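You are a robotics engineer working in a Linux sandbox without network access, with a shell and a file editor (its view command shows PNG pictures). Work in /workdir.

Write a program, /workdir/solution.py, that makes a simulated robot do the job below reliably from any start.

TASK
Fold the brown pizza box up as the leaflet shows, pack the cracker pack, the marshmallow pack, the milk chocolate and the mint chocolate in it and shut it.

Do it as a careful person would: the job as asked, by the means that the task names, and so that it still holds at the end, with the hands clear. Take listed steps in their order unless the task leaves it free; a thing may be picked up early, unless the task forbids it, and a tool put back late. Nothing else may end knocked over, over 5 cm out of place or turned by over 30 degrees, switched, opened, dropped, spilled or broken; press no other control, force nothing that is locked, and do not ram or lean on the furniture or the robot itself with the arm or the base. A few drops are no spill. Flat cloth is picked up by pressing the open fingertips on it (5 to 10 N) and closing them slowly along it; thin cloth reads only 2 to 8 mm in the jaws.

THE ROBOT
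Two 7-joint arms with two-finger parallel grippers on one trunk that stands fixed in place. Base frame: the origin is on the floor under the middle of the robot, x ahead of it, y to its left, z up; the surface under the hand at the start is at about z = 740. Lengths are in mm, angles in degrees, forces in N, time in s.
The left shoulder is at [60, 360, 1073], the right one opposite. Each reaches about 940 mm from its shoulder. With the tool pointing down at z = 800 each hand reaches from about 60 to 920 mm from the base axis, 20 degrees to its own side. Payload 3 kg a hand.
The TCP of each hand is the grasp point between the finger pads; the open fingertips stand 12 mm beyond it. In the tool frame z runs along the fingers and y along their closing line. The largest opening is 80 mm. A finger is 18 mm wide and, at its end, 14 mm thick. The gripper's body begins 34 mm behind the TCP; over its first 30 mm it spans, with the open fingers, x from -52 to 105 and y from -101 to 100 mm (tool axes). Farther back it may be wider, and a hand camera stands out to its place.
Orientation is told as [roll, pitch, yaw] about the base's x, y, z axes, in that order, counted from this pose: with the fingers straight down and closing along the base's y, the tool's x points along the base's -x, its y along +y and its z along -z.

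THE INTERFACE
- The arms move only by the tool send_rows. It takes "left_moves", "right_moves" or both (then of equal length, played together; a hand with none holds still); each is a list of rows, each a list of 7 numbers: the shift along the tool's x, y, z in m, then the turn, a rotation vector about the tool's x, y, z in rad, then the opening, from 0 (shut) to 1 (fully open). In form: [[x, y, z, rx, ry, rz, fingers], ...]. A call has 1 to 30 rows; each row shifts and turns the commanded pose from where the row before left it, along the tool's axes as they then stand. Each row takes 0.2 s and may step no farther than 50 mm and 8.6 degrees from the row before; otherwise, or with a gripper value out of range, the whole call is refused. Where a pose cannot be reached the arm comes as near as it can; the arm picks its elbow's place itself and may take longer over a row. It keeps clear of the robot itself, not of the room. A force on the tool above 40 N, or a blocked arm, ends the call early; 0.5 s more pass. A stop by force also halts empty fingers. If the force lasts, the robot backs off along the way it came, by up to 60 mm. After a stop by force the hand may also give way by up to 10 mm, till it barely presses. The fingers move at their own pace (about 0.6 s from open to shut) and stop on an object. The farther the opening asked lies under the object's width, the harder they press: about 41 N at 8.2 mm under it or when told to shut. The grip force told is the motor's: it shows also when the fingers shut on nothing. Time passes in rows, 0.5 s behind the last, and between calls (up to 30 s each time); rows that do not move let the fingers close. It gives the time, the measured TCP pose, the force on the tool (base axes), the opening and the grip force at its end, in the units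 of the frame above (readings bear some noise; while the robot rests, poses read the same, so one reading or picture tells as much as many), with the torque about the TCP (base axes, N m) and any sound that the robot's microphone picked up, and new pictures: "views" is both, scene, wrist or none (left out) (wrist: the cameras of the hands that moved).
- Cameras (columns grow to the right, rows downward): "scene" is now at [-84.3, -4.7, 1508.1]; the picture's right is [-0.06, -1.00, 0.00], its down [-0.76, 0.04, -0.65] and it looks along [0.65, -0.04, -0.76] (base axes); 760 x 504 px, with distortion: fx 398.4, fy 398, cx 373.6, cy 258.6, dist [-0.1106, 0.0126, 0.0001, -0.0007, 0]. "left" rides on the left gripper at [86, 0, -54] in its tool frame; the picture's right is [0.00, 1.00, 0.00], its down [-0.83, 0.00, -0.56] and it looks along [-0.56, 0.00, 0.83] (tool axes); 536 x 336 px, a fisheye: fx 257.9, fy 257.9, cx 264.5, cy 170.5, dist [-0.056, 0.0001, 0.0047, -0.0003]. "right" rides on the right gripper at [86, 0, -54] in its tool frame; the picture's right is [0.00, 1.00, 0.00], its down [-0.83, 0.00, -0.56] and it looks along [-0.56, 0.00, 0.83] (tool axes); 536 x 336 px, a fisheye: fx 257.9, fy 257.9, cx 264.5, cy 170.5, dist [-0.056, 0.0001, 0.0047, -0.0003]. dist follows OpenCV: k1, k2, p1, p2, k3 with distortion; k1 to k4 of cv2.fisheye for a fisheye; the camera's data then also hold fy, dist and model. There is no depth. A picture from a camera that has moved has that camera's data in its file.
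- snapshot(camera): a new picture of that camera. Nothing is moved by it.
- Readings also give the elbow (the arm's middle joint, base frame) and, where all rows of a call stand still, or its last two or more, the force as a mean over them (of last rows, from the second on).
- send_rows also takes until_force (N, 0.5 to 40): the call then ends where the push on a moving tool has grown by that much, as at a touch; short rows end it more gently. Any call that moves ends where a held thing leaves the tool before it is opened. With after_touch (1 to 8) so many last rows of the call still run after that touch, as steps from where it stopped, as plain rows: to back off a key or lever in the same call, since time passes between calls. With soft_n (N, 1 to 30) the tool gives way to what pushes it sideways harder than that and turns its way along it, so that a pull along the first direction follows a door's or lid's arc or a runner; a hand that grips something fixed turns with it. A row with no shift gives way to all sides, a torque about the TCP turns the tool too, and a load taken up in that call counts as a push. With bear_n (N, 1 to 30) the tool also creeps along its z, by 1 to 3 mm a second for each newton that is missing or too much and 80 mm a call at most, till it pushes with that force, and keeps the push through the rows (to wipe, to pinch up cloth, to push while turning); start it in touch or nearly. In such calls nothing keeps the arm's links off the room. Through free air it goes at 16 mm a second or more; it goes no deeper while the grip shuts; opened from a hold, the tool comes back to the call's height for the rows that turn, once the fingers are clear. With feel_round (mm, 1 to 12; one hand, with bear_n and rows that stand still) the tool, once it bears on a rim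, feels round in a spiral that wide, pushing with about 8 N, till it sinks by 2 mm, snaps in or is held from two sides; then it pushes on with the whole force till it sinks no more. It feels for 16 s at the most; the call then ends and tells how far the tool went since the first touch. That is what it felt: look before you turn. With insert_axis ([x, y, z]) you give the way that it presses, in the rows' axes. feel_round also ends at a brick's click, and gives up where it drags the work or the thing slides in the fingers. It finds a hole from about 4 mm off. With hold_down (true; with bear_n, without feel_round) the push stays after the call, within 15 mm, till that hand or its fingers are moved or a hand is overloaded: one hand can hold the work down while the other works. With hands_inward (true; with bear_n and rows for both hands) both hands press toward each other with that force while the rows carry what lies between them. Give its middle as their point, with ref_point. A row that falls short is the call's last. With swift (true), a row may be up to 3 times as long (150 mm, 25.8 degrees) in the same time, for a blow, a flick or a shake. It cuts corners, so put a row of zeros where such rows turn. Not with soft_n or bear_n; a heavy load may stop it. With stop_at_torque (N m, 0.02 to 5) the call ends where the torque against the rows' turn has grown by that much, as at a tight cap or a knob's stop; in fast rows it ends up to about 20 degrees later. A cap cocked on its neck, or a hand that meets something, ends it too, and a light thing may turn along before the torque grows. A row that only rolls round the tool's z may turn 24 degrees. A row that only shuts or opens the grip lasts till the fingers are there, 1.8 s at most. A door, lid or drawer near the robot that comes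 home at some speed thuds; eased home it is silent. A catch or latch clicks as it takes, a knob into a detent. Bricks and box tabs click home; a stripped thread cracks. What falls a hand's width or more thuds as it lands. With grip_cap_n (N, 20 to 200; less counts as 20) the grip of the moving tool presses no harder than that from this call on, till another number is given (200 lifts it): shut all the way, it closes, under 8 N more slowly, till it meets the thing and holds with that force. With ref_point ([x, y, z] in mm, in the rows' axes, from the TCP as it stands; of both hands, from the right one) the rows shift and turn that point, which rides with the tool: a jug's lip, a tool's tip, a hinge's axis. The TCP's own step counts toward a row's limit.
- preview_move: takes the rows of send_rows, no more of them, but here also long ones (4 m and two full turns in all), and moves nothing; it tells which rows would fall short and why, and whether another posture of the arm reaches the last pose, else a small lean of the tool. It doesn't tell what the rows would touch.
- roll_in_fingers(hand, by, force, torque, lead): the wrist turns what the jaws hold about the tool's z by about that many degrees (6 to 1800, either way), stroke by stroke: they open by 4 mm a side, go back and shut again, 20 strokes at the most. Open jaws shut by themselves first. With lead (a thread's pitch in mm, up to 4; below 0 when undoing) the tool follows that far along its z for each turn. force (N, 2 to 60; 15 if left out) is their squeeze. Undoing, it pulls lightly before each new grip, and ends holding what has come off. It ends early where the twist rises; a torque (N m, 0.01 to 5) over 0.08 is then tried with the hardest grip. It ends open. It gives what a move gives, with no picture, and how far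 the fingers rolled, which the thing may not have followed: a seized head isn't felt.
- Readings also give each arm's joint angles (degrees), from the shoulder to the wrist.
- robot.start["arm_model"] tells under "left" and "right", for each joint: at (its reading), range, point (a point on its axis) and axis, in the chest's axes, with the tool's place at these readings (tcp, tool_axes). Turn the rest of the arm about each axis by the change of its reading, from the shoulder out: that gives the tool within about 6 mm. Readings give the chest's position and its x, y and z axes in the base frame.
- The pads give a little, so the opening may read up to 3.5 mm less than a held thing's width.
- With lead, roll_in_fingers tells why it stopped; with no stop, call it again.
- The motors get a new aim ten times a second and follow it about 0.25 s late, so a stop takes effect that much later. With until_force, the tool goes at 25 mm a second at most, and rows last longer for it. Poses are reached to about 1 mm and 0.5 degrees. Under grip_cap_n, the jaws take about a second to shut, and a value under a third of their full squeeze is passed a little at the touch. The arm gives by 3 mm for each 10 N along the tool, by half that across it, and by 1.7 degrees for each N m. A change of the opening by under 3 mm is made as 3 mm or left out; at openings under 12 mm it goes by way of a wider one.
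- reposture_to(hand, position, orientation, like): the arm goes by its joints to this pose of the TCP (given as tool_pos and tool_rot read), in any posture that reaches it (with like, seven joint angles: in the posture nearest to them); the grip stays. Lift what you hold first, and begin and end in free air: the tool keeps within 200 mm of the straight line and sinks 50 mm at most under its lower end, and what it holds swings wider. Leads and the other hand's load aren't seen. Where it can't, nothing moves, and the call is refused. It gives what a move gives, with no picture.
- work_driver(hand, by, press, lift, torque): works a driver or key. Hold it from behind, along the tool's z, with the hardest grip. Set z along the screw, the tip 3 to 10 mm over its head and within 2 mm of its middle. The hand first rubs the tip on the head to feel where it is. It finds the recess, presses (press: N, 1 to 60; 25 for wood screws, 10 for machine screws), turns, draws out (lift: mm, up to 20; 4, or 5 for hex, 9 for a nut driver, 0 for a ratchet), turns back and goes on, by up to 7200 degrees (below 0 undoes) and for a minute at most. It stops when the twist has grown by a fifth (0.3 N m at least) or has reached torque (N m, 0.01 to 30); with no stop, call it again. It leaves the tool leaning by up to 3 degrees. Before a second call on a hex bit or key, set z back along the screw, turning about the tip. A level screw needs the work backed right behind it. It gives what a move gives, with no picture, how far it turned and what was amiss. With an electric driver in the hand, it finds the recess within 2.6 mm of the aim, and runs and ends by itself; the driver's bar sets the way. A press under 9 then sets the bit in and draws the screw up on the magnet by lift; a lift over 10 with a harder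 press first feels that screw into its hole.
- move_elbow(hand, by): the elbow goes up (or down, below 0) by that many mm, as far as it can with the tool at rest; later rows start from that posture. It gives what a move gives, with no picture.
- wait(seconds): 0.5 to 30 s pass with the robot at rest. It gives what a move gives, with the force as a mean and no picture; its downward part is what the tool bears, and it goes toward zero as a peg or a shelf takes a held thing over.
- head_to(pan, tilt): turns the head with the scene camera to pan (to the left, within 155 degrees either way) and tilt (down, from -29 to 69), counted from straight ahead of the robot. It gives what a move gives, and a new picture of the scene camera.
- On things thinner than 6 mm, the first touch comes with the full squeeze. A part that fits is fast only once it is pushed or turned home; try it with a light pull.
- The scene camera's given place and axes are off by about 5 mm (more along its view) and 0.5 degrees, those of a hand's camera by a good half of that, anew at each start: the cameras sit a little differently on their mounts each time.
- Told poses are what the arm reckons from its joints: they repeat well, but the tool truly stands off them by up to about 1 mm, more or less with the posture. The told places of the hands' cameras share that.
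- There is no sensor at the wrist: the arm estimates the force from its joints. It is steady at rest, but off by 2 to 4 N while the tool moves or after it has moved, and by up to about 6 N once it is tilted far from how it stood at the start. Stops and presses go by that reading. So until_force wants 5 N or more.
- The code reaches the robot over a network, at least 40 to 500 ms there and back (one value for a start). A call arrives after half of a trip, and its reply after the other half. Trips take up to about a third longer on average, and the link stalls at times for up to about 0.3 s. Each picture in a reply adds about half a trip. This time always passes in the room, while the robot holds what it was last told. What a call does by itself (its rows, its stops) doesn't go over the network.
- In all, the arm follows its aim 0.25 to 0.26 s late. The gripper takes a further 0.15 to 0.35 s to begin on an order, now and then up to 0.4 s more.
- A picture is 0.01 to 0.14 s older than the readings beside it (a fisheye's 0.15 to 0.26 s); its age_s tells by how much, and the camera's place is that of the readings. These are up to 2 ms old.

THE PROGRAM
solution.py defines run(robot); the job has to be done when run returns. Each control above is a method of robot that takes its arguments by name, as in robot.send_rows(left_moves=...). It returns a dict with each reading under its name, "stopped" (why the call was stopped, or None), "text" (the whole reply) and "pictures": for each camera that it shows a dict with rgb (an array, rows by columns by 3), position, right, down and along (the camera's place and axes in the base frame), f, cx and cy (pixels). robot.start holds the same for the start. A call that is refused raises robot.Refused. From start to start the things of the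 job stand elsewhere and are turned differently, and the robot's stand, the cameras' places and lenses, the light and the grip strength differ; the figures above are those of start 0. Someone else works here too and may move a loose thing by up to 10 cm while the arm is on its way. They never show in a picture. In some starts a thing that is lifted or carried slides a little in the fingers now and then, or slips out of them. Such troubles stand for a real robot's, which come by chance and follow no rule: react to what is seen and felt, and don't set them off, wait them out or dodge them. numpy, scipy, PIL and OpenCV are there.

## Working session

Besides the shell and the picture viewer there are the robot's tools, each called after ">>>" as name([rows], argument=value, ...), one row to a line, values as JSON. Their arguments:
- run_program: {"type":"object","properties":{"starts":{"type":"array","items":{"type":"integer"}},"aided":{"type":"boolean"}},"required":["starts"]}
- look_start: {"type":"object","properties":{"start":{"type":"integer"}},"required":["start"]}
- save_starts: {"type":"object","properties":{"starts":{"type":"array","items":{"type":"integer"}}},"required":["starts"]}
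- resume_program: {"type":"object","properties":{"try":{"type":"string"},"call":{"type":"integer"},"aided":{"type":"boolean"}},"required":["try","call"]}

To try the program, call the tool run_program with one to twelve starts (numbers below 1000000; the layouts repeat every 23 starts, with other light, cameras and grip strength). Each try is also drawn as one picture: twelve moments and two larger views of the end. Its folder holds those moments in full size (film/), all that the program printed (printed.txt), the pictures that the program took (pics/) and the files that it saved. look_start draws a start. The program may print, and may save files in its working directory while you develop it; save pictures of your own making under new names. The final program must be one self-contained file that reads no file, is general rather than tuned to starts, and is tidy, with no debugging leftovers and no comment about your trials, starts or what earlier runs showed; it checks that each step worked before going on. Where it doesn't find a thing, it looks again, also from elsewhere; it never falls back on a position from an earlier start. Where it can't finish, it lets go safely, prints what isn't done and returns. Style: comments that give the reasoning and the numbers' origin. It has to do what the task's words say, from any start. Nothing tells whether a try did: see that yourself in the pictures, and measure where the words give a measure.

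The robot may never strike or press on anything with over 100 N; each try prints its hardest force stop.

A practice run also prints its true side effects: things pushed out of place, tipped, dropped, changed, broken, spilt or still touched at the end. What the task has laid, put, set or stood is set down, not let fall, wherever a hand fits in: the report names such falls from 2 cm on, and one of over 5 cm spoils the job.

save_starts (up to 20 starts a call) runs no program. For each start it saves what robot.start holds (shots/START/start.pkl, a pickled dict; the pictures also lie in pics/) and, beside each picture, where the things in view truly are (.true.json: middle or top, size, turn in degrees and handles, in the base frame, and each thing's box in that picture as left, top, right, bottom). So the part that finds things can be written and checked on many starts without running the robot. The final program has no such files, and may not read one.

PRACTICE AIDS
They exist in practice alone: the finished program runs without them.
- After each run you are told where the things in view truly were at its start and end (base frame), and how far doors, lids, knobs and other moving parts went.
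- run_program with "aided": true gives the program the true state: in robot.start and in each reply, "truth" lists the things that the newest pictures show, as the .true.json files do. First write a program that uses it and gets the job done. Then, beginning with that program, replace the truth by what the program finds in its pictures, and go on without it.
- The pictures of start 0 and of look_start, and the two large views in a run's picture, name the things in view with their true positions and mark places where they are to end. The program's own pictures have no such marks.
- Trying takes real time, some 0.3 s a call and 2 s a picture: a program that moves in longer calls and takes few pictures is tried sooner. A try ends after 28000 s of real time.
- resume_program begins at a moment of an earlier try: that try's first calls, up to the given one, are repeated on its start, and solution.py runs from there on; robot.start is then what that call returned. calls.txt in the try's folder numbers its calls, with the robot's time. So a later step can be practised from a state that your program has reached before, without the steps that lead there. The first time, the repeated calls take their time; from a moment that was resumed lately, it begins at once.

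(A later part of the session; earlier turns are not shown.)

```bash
        up = next(up for up in (6, 31, 57) if up == 57 or clearance(low + up * Z, others).min() > 3)
        try:
            self.arms.move({grasp.hand: [raised(start.pose(held), up)]}, 8)
            self.arms.move({grasp.hand: [raised(frame.pose(held), up) for frame in way[1:]]})
            self.arms.move({grasp.hand: [raised(goal.pose(held), 0.3)]}, 6)
            self.packs[name] = goal
        except Slip:
            pass
        self.release(grasp.hand, grasp.width)
        if name not in self.see_packs(grasp.hand):
            self.find_packs([name])

    # ---- Setting out ----

    def work_room(self):
        """All that the blank and the fingers will sweep over from now on."""
        walls, flap, shut = self.places
        y = edge_grips(self.box)[1]
        blocks = [block(walls, 153, SIDE_Y - 16, SIDE_Y + 16, 50), block(walls, 141, WING_Y - 16, WING_Y + 16, 50)]
        for frame in between_frames(self.box, walls, 18):
            blocks += [block(frame, *part, 50) for part in (
                (127, -140, 140), (80, -187, FLAP_Y + RIM), (115, LID_Y, FLAP_Y), (153, y - 16, y + 16))]
        return blocks + [block(frame, 85, -90, FLAP_Y + RIM + 25, 50)
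                         for frame in between_frames(walls, flap, 25) + between_frames(flap, shut, 25)]

    def clear_packs(self):
        """Moves each pack that is in the way of the folding or cannot be taken plainly, the easiest first."""
        room = self.work_room()
        for _ in range(12):
            to_move = {}
            for name, frame in self.packs.items():
                cost, grasp = self.grasp_for(name)
                if not (grasp and grasp.plain) or clearance(frame.out(footprint(name)), room).min() < 7:
                    to_move[name] = cost + (free_spot(name, frame, grasp, self.table, room, self.blocks_beside(name))[0]
                                            if grasp else 0)
            if not to_move:
                return
            name = min(to_move, key=to_move.get)
            if to_move[name] == math.inf:       # hemmed in: its nearest neighbour has to go first
                name = min(set(self.packs) - {name}, key=lambda other: apart(self.packs[other], self.packs[name], 0))
            self.shift(name, room)
        raise Trouble('no room was found for the packs')

    def carry(self, goal):
        """Holds the flat blank between two fingertips on its side edges and brings it to the goal."""
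        grips, _ = edge_grips(self.box)

        def at(hand, out, up):
            return raised(grips[hand]._replace(p=grips[hand].p + SIDE[hand] * out * X), up + level[hand])

        level = dict.fromkeys(HANDS, 0)
        self.go_together(HANDS, at, (6.5, 60))
        level = self.feel_table({hand: at(hand, 6.5, 0) for hand in HANDS})
        self.go_together(HANDS, at, (6.5, 0.7), step=2)
        # 2.5 mm into each edge gives about 7 N: enough to lift it, a third of what buckles the sides.
        self.go_together(HANDS, at, (-2.5, 0.7), step=1.5)
        self.go_together(HANDS, at, (-2.5, 5.7), step=2)
        self.arms.move({hand: [frame.pose(at(hand, -2.5, 5.7)) for frame in between_frames(self.box, goal, 16)[1:]]
                        for hand in HANDS})
        self.box = goal
        self.go_together(HANDS, at, (-2.5, 1), step=2)
        self.go_together(HANDS, at, (6.5, 1), step=3)

    def set_out(self):
        """Clears the packs away and lays the blank square in front of the robot, its front end over the edge."""
        for _ in range(5):
            self.clear_packs()
            planned = self.box
            self.look()
            if apart(self.box, planned) < 15:
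                if apart(self.box, self.places[0], 100) < 9:
                    return
                self.carry(self.places[0])
                self.look()
                if apart(self.box, self.places[0], 100) < 9:
                    return
        raise Trouble('the blank did not come to its place')

    # ---- Folding ----

    def raise_rims(self, outward, middle, hinge, width, peak, hold):
        """Folds up rims that lie flat on the table, where no finger gets under them: fingertips push on their
        free edges till the creases buckle, follow the edges up, then push the rims over to peak degrees.  A crease
        springs back to about 0.57 of that.  outward: for each hand the way from middle to its crease."""
        pair, edge = len(outward) == 2, hinge + width

        def at(hand, x, z, lean=-6):
            return corner_at(middle + x * outward[hand] + (z + level[hand]) * Z, outward[hand], lean, 1 if pair else -1)

        def go(*points, **options):
            self.go_together(outward, at, *points, **options)

        def push():
            return np.mean([self.arms.force(hand) @ self.box.axes @ way for hand, way in outward.items()])

        def squeeze(x, z, wanted):
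            # A pair of arms yields 1 mm each to at most 3.5 N; one arm against the other's grip 1 mm to 1.8 N.
            for _ in range(5):
                force = push() - idle
                if force > wanted - 2:
                    return x, force
                x -= (wanted - force) / (3.5 if pair else 1.8)
                if x < edge - (15 if pair else 26):
                    break
                go((x, z), step=0.8)
            if push() - idle < wanted - 7:
                raise Trouble('the fingers missed the edge')
            return x, push() - idle

        def on_rim(angle, along):
            return hinge + along * cos(angle) + HALF * sin(angle), HALF + along * sin(angle) - HALF * cos(angle)

        level = dict.fromkeys(outward, 0)
        go((edge + 4.5, 60))
        level = self.feel_table({hand: at(hand, edge + 4.5, 0) for hand in outward})
        go((edge + 3.5, 0.5), step=1.5)
        idle = push()
        x, _ = squeeze(edge + 0.5, 0.5, 9)
        go((x, 8), step=1.5)
        x, force = squeeze(x, 8, 24)                # the creases give at about 19 N
        first = math.degrees(math.asin(7.4 / width))
        stiffness = force / (hinge + width * cos(first) - x)

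        def on_arc(angle):
            """Aims so far past the edge that the arms' give leaves a push along the rim, which keeps the finger
            from slipping, and one across it, which bends the crease."""
            along, across = np.interp(angle, (first, 30), (force, 17)), np.interp(angle, (first, 20), (force * sin(first), 4.5))
            return (hinge + width * cos(angle) - (along * cos(angle) + across * sin(angle)) / stiffness,
                    0.6 + width * sin(angle) - (along * sin(angle) - across * cos(angle)) / 3.3)

        def behind(angle):
            """Up to the upright the finger's side pushes the rim's edge; beyond it, its corner pushes the face."""
            if angle < 90:
                return (*on_rim(angle, width) - vec(0, 11.5), 0)
            return (*on_rim(angle, width - np.interp(angle, (90, 140), (11.5, 7.5))), min(0.4 * (angle - 90), 20) if pair else -3)

        go(*map(on_arc, [*np.arange(first + 2, 35, 2), *np.arange(36, 56, 2.5)]))
        go(*[(*on_rim(angle, width) + vec(2, -1.5), 0) for angle in range(52, 21, -6)])
        go((edge + 5.5, 16, 0), step=6)
        go((edge + 3.5, behind(22)[1], 0), step=6)
        go(*map(behind, range(22, peak + 1, 4)))
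        self.arms.wait(hold)                        # a crease takes more set while it is held
        go(*map(behind, np.arange(peak - 2, 0.45 * peak, -8)), (behind(0.45 * peak)[0] + 8, 90, 0))

    def fold_sides(self):
        # At 142 degrees the ears meet the flat front and back walls.
        self.raise_rims({'left': -X, 'right': X}, SIDE_Y * Y, FLOOR_X, WALL, 142, 5)
        self.folds.update({'left side': 81, 'right side': 81})
        self.look()

    def turn_ears(self, ends):
        """Pinches two ears across from each other and turns them in; each hand holds the box for the other.
        ends: -1 for a front ear, 1 for a back one."""
        def at(hand, angle, opening, z=31):
            way = vec(-SIDE[hand] * sin(angle), ends[hand] * cos(angle), 0)
            return hand_at(vec(SIDE[hand] * FLOOR_X, ends[hand] * 81, z) + 42 * way, -Z, -way, opening)

        def clear(hand, x, y):
            return hand_at((SIDE[hand] * x, ends[hand] * y, 90), -Z, SIDE[hand] * X, 34)

        self.go_together(HANDS, clear, (135, 75))
        self.go_together(HANDS, at, (0, 34, 80))
        self.go_together(HANDS, at, (0, 34), step=12)
        self.go_together(HANDS, at, (0, 0), rows=2)
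        self.check_pinch(HANDS)
        for hand in HANDS:
            self.go(hand, at(hand, 0, 0), *[at(hand, angle, 0) for angle in np.linspace(0, 148, 20)[1:]])
        self.arms.wait(3)
        self.go_together(HANDS, at, *[(angle, 0) for angle in range(140, 99, -8)])
        self.go_together(HANDS, at, (100, 26), rows=2)
        self.go_together(HANDS, at, (100, 26, 85))
        self.go_together(HANDS, clear, (125, 75))

    def check_pinch(self, hands, low=1.2, high=4.5):
        """One layer of card reads about 2.5 mm in the jaws."""
        if not all(low < self.arms.opening(hand) < high for hand in hands):
            raise Trouble('the jaws did not shut on the card')

    def fold_ears(self):
        for left in (-1, 1):
            self.turn_ears({'left': left, 'right': -left})
            self.folds.update({hand + (' front ear' if end < 0 else ' back ear'): 86
                               for hand, end in (('left', left), ('right', -left))})
        self.look()

    def hold_down(self):
        """The right hand presses on the lid with about 20 N, leaning out of the left hand's way."""
        def at(z):
            return hand_at((0, 215, z + FINGER_X * sin(35)), -Z * cos(35) - X * sin(35), X, 80)
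        self.go('right', at(90), at(12))
        self.go('right', at(-4), step=4)

    def lift_front(self):
        """From beyond the table's edge, the left hand pushes on the free end of the front wall's strip and swings
        it up about the crease at the floor."""
        def at(y, z, lean=0):
            return corner_at(vec(0, y, z), -Y, lean)

        def on_arc(angle, push):
            return at(-FLOOR_Y - 98 * cos(angle) + push, 99 * sin(angle) - 5, -np.clip(0.55 * (angle - 55), 0, 25))

        self.go('left', at(TIP_Y - 10, 90), at(TIP_Y - 10, 20))
        self.go('left', at(TIP_Y - 10, -8), step=8)
        self.go('left', at(TIP_Y + 4, -8), step=2)
        self.go('left', at(TIP_Y + 7, 18), step=3)
        self.go('left', *[on_arc(angle, 5 if angle < 62 else 7) for angle in range(18, 100, 3)])
        self.arms.wait(3)
        self.go('left', *[on_arc(angle, -2) for angle in range(95, 44, -6)], at(-170, 110))

    def crease_top(self):
        """Pinches the inner wall and bends the strip at the first of its two close creases.  Left to itself the
        second one takes all the bend, and the tabs then miss their slots.  A push along the wall keeps it straight."""
        def at(front, top, inner, push=0, opening=0, along=22):
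            ways = [vec(0, -cos(angle), sin(angle)) for angle in np.cumsum((front, top, inner))]
            return hand_at(vec(0, -FLOOR_Y, HALF) + vec(WALL - push, 7, along) @ ways, -ways[2], -X, opening)

        def through(*keys):
            self.go('left', *[at(*point) for a, b in zip(keys, keys[1:]) for point in np.linspace(a, b, 6)[1:]])

        self.go('left', at(55, 2, 1, 0, 60, 75))
        self.go('left', at(55, 2, 1, 0, 60), step=12)
        self.go('left', at(55, 2, 1), rows=2)
        self.check_pinch(['left'])
        through((55, 2, 1, 0), (82, 6, 4, 2), (82, 14, 8, 5), (80, 32, 8, 5), (62, 55, 8, 4), (40, 88, 4, 3))
        self.arms.wait(3)
        through((40, 88, 4, 3), (48, 54, 0, 0))
        self.go('left', at(48, 54, 0, 0, 30), rows=2)
        self.go('left', at(48, 42, 0, 0, 30, 65), step=15)

    def roll_in(self):
        """The open left hand rolls the inner wall over the ears with its inner finger, while its outer finger backs
        the front wall; then the jaws shut on both.  Leaning inward, the inner pad lifts the tabs over the floor."""
        def at(inner, outer, z, lean=0):
            return hand_at((0, (inner + outer) / 2, z), -Z * cos(lean) - Y * sin(lean), -X, inner - outer)

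        self.go('left', at(-149, -189, 125), at(-149, -189, 80), at(-90, -130, 80))
        # Each point keeps the front wall under 90 degrees, where it would jam on the ears.
        for point in ((-78, -118, 74), (-66, -106, 54), (-60, -100, 47), (-56, -90, 42), (-55, -88, 30), (-56, -88, 18),
                      (-57, -90, 18, 8), (-57, -90, 10, 8), (-66, -89, 10, 8), (-72, -89, 10, 8), (-77, -88, 10, 8),
                      (-82, -83, 10, 8), (-77, -88, 10, 4), (-75, -90, 10, 4), (-72, -93, 10)):
            self.go('left', at(*point), step=3, rows=4)
        self.go('left', at(-45, -120, 12), rows=2)
        self.go('left', at(-25, -105, 100))

    def press_tabs(self):
        """Presses the wall's top down with about 25 N; the tabs click into their slots."""
        def at(z):
            return hand_at((0, -80.5, z), -Z, -X)
        self.go('left', at(100), at(56))
        self.go('left', at(42), step=2)
        self.go('left', at(100))

    def fold_front(self):
        self.hold_down()
        self.lift_front()
        self.crease_top()
        self.roll_in()
        self.rise(['right'], 110)
        self.press_tabs()
        self.folds.update({'front': 90, 'top': 86, 'inner': 94, 'left side': 89, 'right side': 89,
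                           'left front ear': 90, 'right front ear': 90})
        self.look()

    def fold_wings(self):
        # They have to rest at 83 degrees or more to go inside the sides by themselves.
        self.raise_rims({'left': -X, 'right': X}, WING_Y * Y, LID_X, RIM, 160, 3)
        self.folds.update({'left wing': 88, 'right wing': 88})
        self.look()

    def clamp(self, x=0, z=10, lean=0):
        """The left hand takes the front wall, which is 9 mm thick.  Gives its pose."""
        pose = front_clamp(x, z, lean)
        self.go('left', drawn_back(pose, 90), drawn_back(pose, 60))
        self.go('left', pose, step=15)
        self.go('left', pose._replace(opening=0), rows=2)
        self.check_pinch(['left'], 7, 12)
        return pose

    def drag(self, pose, goal):
        self.arms.move({'left': [frame.pose(pose._replace(opening=0)) for frame in between_frames(self.box, goal, 10)[1:]]})
        self.box = goal

    def fold_flap(self):
        """The flap gets only half a crease: the lid has no catch but the flap's spring against the front wall."""
        self.go('right', corner_at(vec(60, 230, 200), X))
        pose = self.clamp()
        self.drag(pose, self.places[1])
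        self.go('right', corner_at(vec(0, 300, 130), Y, -6, -1))
        self.raise_rims({'right': Y}, 0 * X, FLAP_Y, RIM, 94, 2)
        self.folds['flap'] = 50
        self.go('right', corner_at(vec(100, 220, 180), Y, -6, -1))
        self.drag(pose, self.places[2])
        self.go('left', pose, rows=2)
        self.look()

    # ---- Packing ----

    def put_in(self, name):
        x, y, yaw, level = PLACES[name]
        for _ in range(6):
            grasp = self.grasp_for(name)[1]
            if not (grasp and grasp.plain):
                self.shift(name, self.box_blocks())
                continue
            grasp = self.pick(name)
            # A pack is the same either way round; the hand goes in with its camera to the left or the front.
            held = grasp.pose._replace(opening=0)
            goal = raised(self.box.moved(x, y, yaw).pose(held._replace(R=DOWN)), level)
            try:
                self.arms.move({'left': [raised(self.packs[name].pose(held), 57)]}, 12)
                self.arms.move({'left': [raised(goal, 57 - level)]}, 25)
                self.arms.move({'left': [raised(goal, 26)]}, 12)
                self.arms.lower('left', goal, 10)
            except Slip:
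                self.release('left', grasp.width)
                continue
            self.release('left', grasp.width)
            del self.packs[name]
            return
        raise Trouble('could not pack the ' + name)

    def pack(self):
        for name in PLACES:
            self.put_in(name)
        self.look()

    # ---- Shutting ----

    def raise_back(self):
        """Pinches the flap and pulls the lid up by it, so that the back wall's crease bends and not the lid's."""
        def pinch(back, flap, opening=0, along=18):
            slope = back + flap
            return hand_at(on_flap(back, 0, flap, along), -vec(0, cos(slope), sin(slope)), X, opening)

        def above(y, z, opening):
            return hand_at((0, y, z), -Z, X, opening)

        def through(*keys):
            self.go('right', *[pinch(*point) for a, b in zip(keys, keys[1:]) for point in np.linspace(a, b, 12)[1:]])

        self.go('right', above(FLAP_Y + 13, 80, 34))
        self.go('right', above(FLAP_Y + 13, 16, 34), step=15)
        self.go('right', above(FLAP_Y, 20, 34), step=4)
        self.go('right', above(FLAP_Y, 20, 0))
        self.check_pinch(['right'])
        through((0, 90), (35, 52), (92, 47))
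        self.arms.wait(2)
        through((92, 47), (34, 52))
        self.go('right', pinch(34, 52, 80), rows=2)
        self.go('right', pinch(34, 52, 80, -5), step=8)

    def lower_lid(self):
        """The right hand's rear finger pushes the lid over, while the left hand holds the light box by a corner."""
        def behind(back, lid, along):
            if back + lid >= 90:
                return rear_finger_at(on_lid(back, lid, along, -HALF))
            return rear_finger_at(on_lid(back, lid, LID + HALF, -HALF) - np.interp(back + lid, (45, 75), (5, 13.5)) * Z)

        def press(z, out=0):
            across = -X * cos(51) - Z * sin(51)
            return hand_at(vec(-73.5 - out, -87, z) - FINGER_X * across, X * sin(51) - Z * cos(51), across)

        def through(*keys):
            self.go('right', *[behind(*point) for a, b in zip(keys, keys[1:]) for point in np.linspace(a, b, 12)])

        self.go('left', press(70), press(58))
        self.go('left', press(45), step=3)
        through((33, 0, 147), (80, 8, 147), (90, 17, 146), (91, 47, 148))
        self.go('left', press(60), press(70, 50))
        self.go('right', *[behind(*point) for point in np.linspace((91, 47, 148), (90, 58, 145), 5)[1:]])

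    def tuck_flap(self):
        """The right hand straddles the lid's end: its rear finger presses the lid down while its front finger bends
        the flap inside the front wall.  The left hand stands behind the back wall against that push."""
        def straddle(gape, flap, along=28, more=0):
            front = on_flap(86, 94 - gape, flap, along, -HALF)
            rear = min((on_lid(86, 94 - gape, d, -HALF) for d in range(50, 150)),
                       key=lambda point: abs(np.linalg.norm(point - front) - 80))
            _, y, z = rear - front
            return rear_finger_at(rear + more * Y, math.degrees(math.atan2(z, y)))

        def on_top(gape, along=100):
            return rear_finger_at(on_lid(86, 94 - gape, along, -HALF))

        self.go('left', backstop(-170, 110, 110), backstop(-60, 110, 90), backstop(-25, 100, 32))
        self.go('left', backstop(-25, 87.5, 32), step=4)
        self.go('right', straddle(30, 44), step=6)
        keys = (30, 44, 28, 0), (21, 80, 28, 3), (18, 98, 28, 5), (13, 98, 28, 5), (9.5, 92, 22, 4)
        self.go('right', *[straddle(*point) for a, b in zip(keys, keys[1:]) for point in np.linspace(a, b, 8)[1:]])
        self.go('right', on_top(9.5), step=4)
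        self.go('right', on_top(-2), step=2)
        self.arms.move({'right': [self.box.pose(on_top(30))], 'left': [self.box.pose(backstop(-25, 110, 40))]}, 6)
        self.arms.move({'right': [self.box.pose(on_top(60, 140))], 'left': [self.box.pose(backstop(-120, 120, 100))]})

    def shut(self):
        pose = self.clamp(-35, 35, 45)
        self.raise_back()
        self.go('left', pose, rows=2)
        self.go('left', drawn_back(pose, 50))
        self.lower_lid()
        self.tuck_flap()
        self.folds.update({'back': 87, 'lid': 93, 'flap': 86})
        self.look()


def run(robot):
    job = Job(robot)
    steps = [('finding the things', job.survey), ('setting out the blank', job.set_out),
             ('folding the sides', job.fold_sides), ('folding the ears', job.fold_ears),
             ('folding the front wall', job.fold_front), ('folding the wings', job.fold_wings),
             ('folding the flap', job.fold_flap), ('packing', job.pack), ('shutting the lid', job.shut)]
    try:
        while steps:
            steps[0][1]()
            del steps[0]
        print('The box is folded, packed and shut.')
    except (Trouble, robot.Refused) as trouble:
        print(f'Stopped: {trouble}.  Not done: {", ".join(name for name, _ in steps)}.')
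    try:
        job.let_go()
        job.stand_aside(*HANDS)
    except (Trouble, robot.Refused) as trouble:
        print(f'The hands could not be drawn back: {trouble}.')
E
cat > dev/dryjob.py <<'E'
"""dry run of the real program's motions, perception replaced by truth"""
import sys; sys.path.insert(0,'/workdir/dev')
import dry
exec(open('/workdir/dev/vt.py').read())
for f in ('p2','p3','p4'): exec(open(f'/workdir/dev/{f}.py').read())
import pickle; T=pickle.load(open('/workdir/dev/tables.pkl','rb'))
VERB='-v' in sys.argv; NOMOVE='-n' in sys.argv
def sim(n):
    R=dry.Dry(n); R.head_to=lambda **k: None; out=[]
    class J(Job):
        def view(s,c): return None
        def locate(s): pass
        def see_packs(s,h): return list(s.packs)
        def find_packs(s,*a): pass
        def check_pinch(s,*a): pass
        def feel_table(s,p): return dict.fromkeys(p,0.3)
        def survey(s):
            s.stand_aside(*HANDS); s.box=tframe(n); s.table=Frame(*T[n]); s.places=plan_places(s.table); t=truth(n)
            s.packs={k:Frame(*t[k]['centre'][:2],740,t[k]['yaw']) for k in PACKS}
        def pick(s,name):
            g=s.grasp_for(name)[1]
            if g: s.arms.opening=lambda h: g.width+0.5
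            g=Job.pick(s,name); s.g=g; return g
        def shift(s,name,k):
            a=s.packs[name]; c=s.grasp_for(name)[0]; Job.shift(s,name,k); b=s.packs[name]
            out.append(f"{name[:3]}/{s.g.hand[0]}{c:.0f}>({b.origin[0]:.0f},{b.origin[1]:.0f})")
    j=J(R)
    def force(h):
        p=j.box.into(j.arms.aim[h].p+12*j.arms.aim[h].R[:,2]); 
        if p[1]>290: return j.box.axes@Y*1.8*max(0,341-p[1])
        return j.box.axes@X*SIDE[h]*3*max(0,(135.5 if p[1]<100 else 123.5)-abs(p[0]))
    j.arms.force=force
    def wrapm(name):
        f=getattr(j,name)
        def w(*a,**k):
            rep('>'+name); r=f(*a,**k); rep(name); return r
        setattr(j,name,w)
    def rep(tag):
        if VERB and R.gap[0]<999: R.report(tag); return
        if R.gap[0]<22 or R.err>1.5 or R.marg[0]<3: out.append(f"[{tag} g{R.gap[0]:.0f} e{R.err:.0f} {R.marg[0]:.0f}{R.marg[1]}]")
        R.reset()
    for m in 'look shift carry raise_rims turn_ears hold_down lift_front crease_top roll_in press_tabs clamp drag put_in raise_back lower_lid tuck_flap'.split(): wrapm(m)
    if NOMOVE: R.A['left'].ik=R.A['right'].ik=lambda p,R_,q,*a,**k:(q,0); R.check=lambda:None; R.reset(); R.marg=(999,'')
    try:
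        for st in (j.survey,j.set_out)+(() if NOMOVE else (j.fold_sides,j.fold_ears,j.fold_front,j.fold_wings,j.fold_flap,j.pack,j.shut)): st()
    except Trouble as e: out.append('TROUBLE '+str(e))
    print(n,f't{R.t:.0f}',*out,flush=True); return j
if __name__=='__main__':
    for n in [int(a) for a in sys.argv[1:] if a[0]!='-'] or range(23): sim(n)
E
time python3 dev/dryjob.py -v 17
```

```text
>shift         t   8 gap  264 (0, 9, [[605, 199, 1069], [470, -248, 1045]]) err 0 lim 28l4 [-6, -21, 0, 146, 0, 55, -6] [-6, -21, 0, 146, 0, 55, -6]
shift          t  27 gap  281 (23, 8, [[607, 43, 860], [470, -400, 1040]]) err 0 lim 28l4 [27, 29, 0, 114, 0, 37, 56] [-6, -21, 0, 146, 0, 55, -6]
shift          t  46 gap  306 (23, 9, [[753, 64, 914], [470, -400, 1040]]) err 0 lim 28r4 [19, 49, 0, 78, 0, 53, 42] [-6, -21, 0, 146, 0, 55, -6]
look           t  58 gap   48 (1, 8, [[492, -12, 972], [481, -272, 972]]) err 0 lim 26r4 [-24, 27, 69, 119, -31, 55, -30] [-91, 45, 105, 144, -50, 62, -39]
carry          t  75 gap  142 (15, 15, [[477, -9, 758], [466, -274, 758]]) err 0 lim 27r4 [-7, 48, 41, 116, -55, 40, -19] [-50, 52, 57, 132, -77, 45, -25]
look           t  86 gap  137 (15, 15, [[538, 24, 972], [538, -236, 972]]) err 0 lim 37r4 [-26, 28, 66, 116, -31, 56, -34] [-76, 32, 93, 134, -40, 56, -47]
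raise_rims     t 133 gap   61 (10, 10, [[523, -45, 776], [523, -167, 776]]) err 0 lim 37r4 [-14, 40, 52, 118, -46, 45, -23] [-53, 35, 65, 137, -54, 40, -37]
look           t 143 gap  126 (10, 10, [[523, 12, 860], [523, -224, 860]]) err 0 lim 37r4 [-26, 28, 66, 116, -31, 56, -34] [-76, 32, 93, 134, -40, 56, -47]
turn_ears      t 171 gap   15 (10, 8, [[453, -49, 783], [593, -146, 783]]) err 0 lim 38l4 [-18, 31, 57, 135, -46, 37, -15] [-48, 40, 61, 128, -53, 44, -40]
turn_ears      t 198 gap   15 (10, 0, [[543, -49, 783], [403, -146, 783]]) err 0 lim 17r4 [-13, 45, 50, 110, -46, 49, -28] [-72, 33, 80, 154, -61, 37, -28]
look           t 209 gap  150 (10, 10, [[538, 24, 972], [538, -236, 972]]) err 0 lim 20r4 [-26, 28, 66, 116, -31, 56, -34] [-76, 32, 93, 134, -40, 56, -47]
hold_down      t 214 gap  137 (10, 10, [[538, 24, 972], [588, -201, 936]]) err 0 lim 20r2 [-26, 28, 66, 116, -31, 56, -34] [-33, 79, 58, 92, -40, 35, -65]
lift_front     t 237 gap   58 (1, 23, [[433, -106, 847], [713, -113, 751]]) err 0 lim 20r2 [15, 24, 44, 130, -29, 36, 81] [-33, 79, 58, 92, -40, 35, -65]
crease_top     t 257 gap   31 (15, 23, [[407, -106, 801], [713, -113, 751]]) err 0 lim 20r2 [4, 35, 52, 121, -41, 43, -8] [-33, 79, 58, 92, -40, 35, -65]
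roll_in        t 288 gap   69 (9, 23, [[433, -106, 852], [713, -113, 751]]) err 0 lim 20r2 [5, 39, 49, 115, -42, 45, -12] [-33, 79, 58, 92, -40, 35, -65]
>press_tabs    t 290 gap   75 (8, 8, [[433, -106, 852], [713, -113, 850]]) err 0 lim 23r2 [5, 39, 49, 115, -42, 45, -12] [-38, 70, 64, 97, -37, 40, -62]
press_tabs     t 295 gap   89 (9, 8, [[418, -106, 823], [713, -113, 850]]) err 0 lim 29r2 [5, 38, 49, 117, -42, 45, -11] [-38, 70, 64, 97, -37, 40, -62]
look           t 307 gap   67 (8, 8, [[452, -69, 892], [663, -148, 892]]) err 0 lim 29r2 [-26, 28, 66, 116, -31, 56, -34] [-76, 32, 93, 134, -40, 56, -47]
raise_rims     t 352 gap   54 (10, 10, [[725, -49, 764], [725, -163, 764]]) err 0 lim 22l2 [1, 64, 44, 68, -44, 65, -43] [-30, 56, 53, 93, -51, 58, -50]
look           t 364 gap  101 (10, 10, [[725, -1, 860], [725, -211, 860]]) err 0 lim 37l2 [-26, 28, 66, 116, -31, 56, -34] [-76, 32, 93, 134, -40, 56, -47]
>clamp         t 366 gap  126 (15, 23, [[538, 24, 972], [728, -175, 952]]) err 0 lim 47r4 [-26, 28, 66, 116, -31, 56, -34] [-28, 49, 59, 88, -45, 68, -51]
clamp          t 371 gap   95 (16, 23, [[478, -41, 912], [728, -175, 952]]) err 0 lim 50r2 [9, 49, 43, 113, -53, 40, -4] [-28, 49, 59, 88, -45, 68, -51]
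drag           t 373 gap  166 (16, 23, [[411, -110, 762], [728, -175, 952]]) err 0 lim 50r2 [12, 49, 43, 114, -54, 39, 0] [-28, 49, 59, 88, -45, 68, -51]
>raise_rims    t 376 gap  132 (16, 24, [[390, -121, 762], [779, -121, 883]]) err 0 lim 44r2 [12, 49, 43, 114, -54, 39, 0] [-8, 55, 39, 76, -40, 57, 38]
raise_rims     t 414 gap   57 (16, 29, [[390, -121, 762], [816, -121, 756]]) err 0 lim 18r2 [12, 49, 43, 114, -54, 39, 0] [-1, 69, 37, 52, -37, 69, 30]
>drag          t 416 gap  138 (16, 23, [[390, -121, 762], [699, -221, 933]]) err 0 lim 39r2 [12, 49, 43, 114, -54, 39, 0] [-30, 34, 47, 106, -35, 48, 34]
drag           t 417 gap  138 (16, 23, [[390, -121, 762], [699, -221, 933]]) err 0 lim 50l2 [12, 49, 43, 114, -54, 39, 0] [-30, 34, 47, 106, -35, 48, 34]
>look          t 419 gap  138 (16, 23, [[390, -121, 762], [699, -221, 933]]) err 0 lim 50l2 [12, 49, 43, 114, -54, 39, 0] [-30, 34, 47, 106, -35, 48, 34]
look           t 430 gap   66 (16, 23, [[431, -78, 897], [636, -231, 946]]) err 0 lim 29r4 [-26, 27, 69, 119, -31, 55, -31] [-83, 38, 100, 139, -46, 59, -43]
put_in         t 459 gap  131 (16, 8, [[516, -121, 847], [470, -400, 1040]]) err 0 lim 28r4 [24, 39, 25, 100, -22, 45, -30] [-6, -21, 0, 146, 0, 55, -6]
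put_in         t 483 gap  127 (16, 8, [[445, -121, 848], [470, -400, 1040]]) err 0 lim 28r4 [58, 30, -7, 113, 5, 38, 48] [-6, -21, 0, 146, 0, 55, -6]
put_in         t 508 gap  117 (1, 8, [[445, -121, 900], [470, -400, 1040]]) err 0 lim 28r4 [23, 37, 26, 100, -22, 47, -30] [-6, -21, 0, 146, 0, 55, -6]
shift          t 527 gap  128 (15, 9, [[516, -121, 900], [470, -400, 1040]]) err 0 lim 0l7 [-7, 27, 35, 130, -85, 19, 90] [-6, -21, 0, 146, 0, 55, -6]
shift          t 546 gap  276 (1, 8, [[532, 62, 913], [470, -400, 1040]]) err 0 lim 28r4 [37, 21, -6, 135, -16, 11, 35] [-6, -21, 0, 146, 0, 55, -6]
put_in         t 569 gap  125 (15, 8, [[445, -121, 869], [470, -400, 1040]]) err 0 lim 28r4 [51, 27, 0, 113, 0, 40, 51] [-6, -21, 0, 146, 0, 55, -6]
look           t 580 gap   48 (0, 8, [[511, 9, 972], [511, -251, 972]]) err 0 lim 28r4 [-26, 27, 69, 119, -31, 55, -31] [-83, 38, 100, 139, -46, 59, -43]
clamp          t 585 gap  157 (10, 10, [[491, 5, 951], [511, -251, 972]]) err 0 lim 11l6 [-3, 52, 40, 137, -32, -22, -39] [-83, 38, 100, 139, -46, 59, -43]
raise_back     t 606 gap   73 (10, 8, [[390, -78, 783], [525, -121, 969]]) err 0 lim 11l6 [-3, 52, 40, 137, -32, -22, -39] [-18, 61, 55, 80, -48, 69, -48]
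>lower_lid     t 608 gap  172 (9, 8, [[390, -78, 783], [728, -121, 865]]) err 0 lim 11l6 [-14, 47, 45, 144, -37, -19, -37] [-18, 61, 55, 80, -48, 69, -48]
lower_lid      t 624 gap   73 (10, 10, [[384, -44, 815], [405, -121, 903]]) err 0 lim 7l6 [-27, 52, 47, 149, -47, -22, -40] [-60, 26, 89, 151, -46, 38, -22]
tuck_flap      t 648 gap   38 (10, 0, [[578, -87, 777], [445, -121, 827]]) err 0 lim 12l2 [-26, 80, 74, 87, -43, 73, -92] [-62, 27, 91, 143, -39, 45, -31]
look           t 659 gap  120 (10, 0, [[611, 8, 860], [450, -121, 924]]) err 0 lim 20l2 [-26, 27, 69, 119, -31, 55, -31] [-83, 38, 100, 139, -46, 59, -43]
17 t659 mil/l0>(604,86) cra/l0>(756,118) min/l2>(532,62) min/l1>(532,70)
real	0m9.269s
user	0m9.090s
sys	0m0.297s
```

```bash
cd /workdir; ls; ls dev; wc -l dev/p*.py; cat dev/p0.py
```

```text
dev
pics
runs
shots
solution.py
start0
cal043.pkl
dr.py
dry.py
dryjob.py
e1.py
e10.py
e11.py
e12.py
e13.py
e14.py
e15.py
e16.py
e17.py
e18.py
e19.py
e2.py
e20.py
e21.py
e22.py
e23.py
e24.py
e3.py
e4.py
e5.py
e6.py
e7.py
e8.py
e9.py
k1.py
k2.py
k3.py
kin.py
lib0.py
lib1.py
lib2.py
mont.py
p0.py
p1.py
p1b.py
p2.py
p3.py
p4.py
tables.pkl
top.py
viz.py
vt.py
   71 dev/p0.py
  269 dev/p1.py
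  100 dev/p1b.py
  148 dev/p2.py
  197 dev/p3.py
  651 dev/p4.py
 1436 total
"""Folds a flat pizza box blank, packs four packs into it and shuts it.

Lengths are in mm, angles in degrees, forces in N.  The "box frame" has its origin on the table under
the middle of the box's floor, x to the box's right, y toward the lid and z up.
"""
import itertools
import math
import re
from collections import namedtuple

import cv2
import numpy as np
from scipy.optimize import least_squares
from scipy.spatial.transform import Rotation

X, Y, Z = np.eye(3)
HANDS = ('left', 'right')
SIDE = {'left': -1, 'right': 1}     # sign of the box's x on which each hand works
TABLE_Z = 740
Pose = namedtuple('Pose', 'p R opening')        # of a hand: its TCP, its axes and its jaws


class Trouble(Exception):
    """A step did not come out as it should."""


def vec(*values):
    return np.array(values, float)


def unit(v):
    return v / np.linalg.norm(v, axis=-1, keepdims=True)


def sin(deg):
    return np.sin(np.radians(deg))


def cos(deg):
    return np.cos(np.radians(deg))


def turn(axis, deg):
    return Rotation.from_rotvec(axis * math.radians(deg)).as_matrix()


def wrap(deg, period=360):
    return (deg + period / 2) % period - period / 2


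class Frame:
    """An upright frame on the table: its origin and the direction of its x axis."""

    def __init__(self, x, y, z, yaw):
        self.origin, self.yaw, self.axes = vec(x, y, z), yaw, turn(Z, yaw)

    def out(self, points):
        return self.origin + np.asarray(points, float) @ self.axes.T

    def into(self, points):
        return (np.asarray(points, float) - self.origin) @ self.axes

    def pose(self, pose):
        return Pose(self.out(pose.p), self.axes @ pose.R, pose.opening)

    def moved(self, dx, dy, dyaw):
        return Frame(*self.out((dx, dy, 0)), self.yaw + dyaw)

    def toward(self, other, share):
        return Frame(*self.origin + share * (other.origin - self.origin), self.yaw + share * wrap(other.yaw - self.yaw))
```

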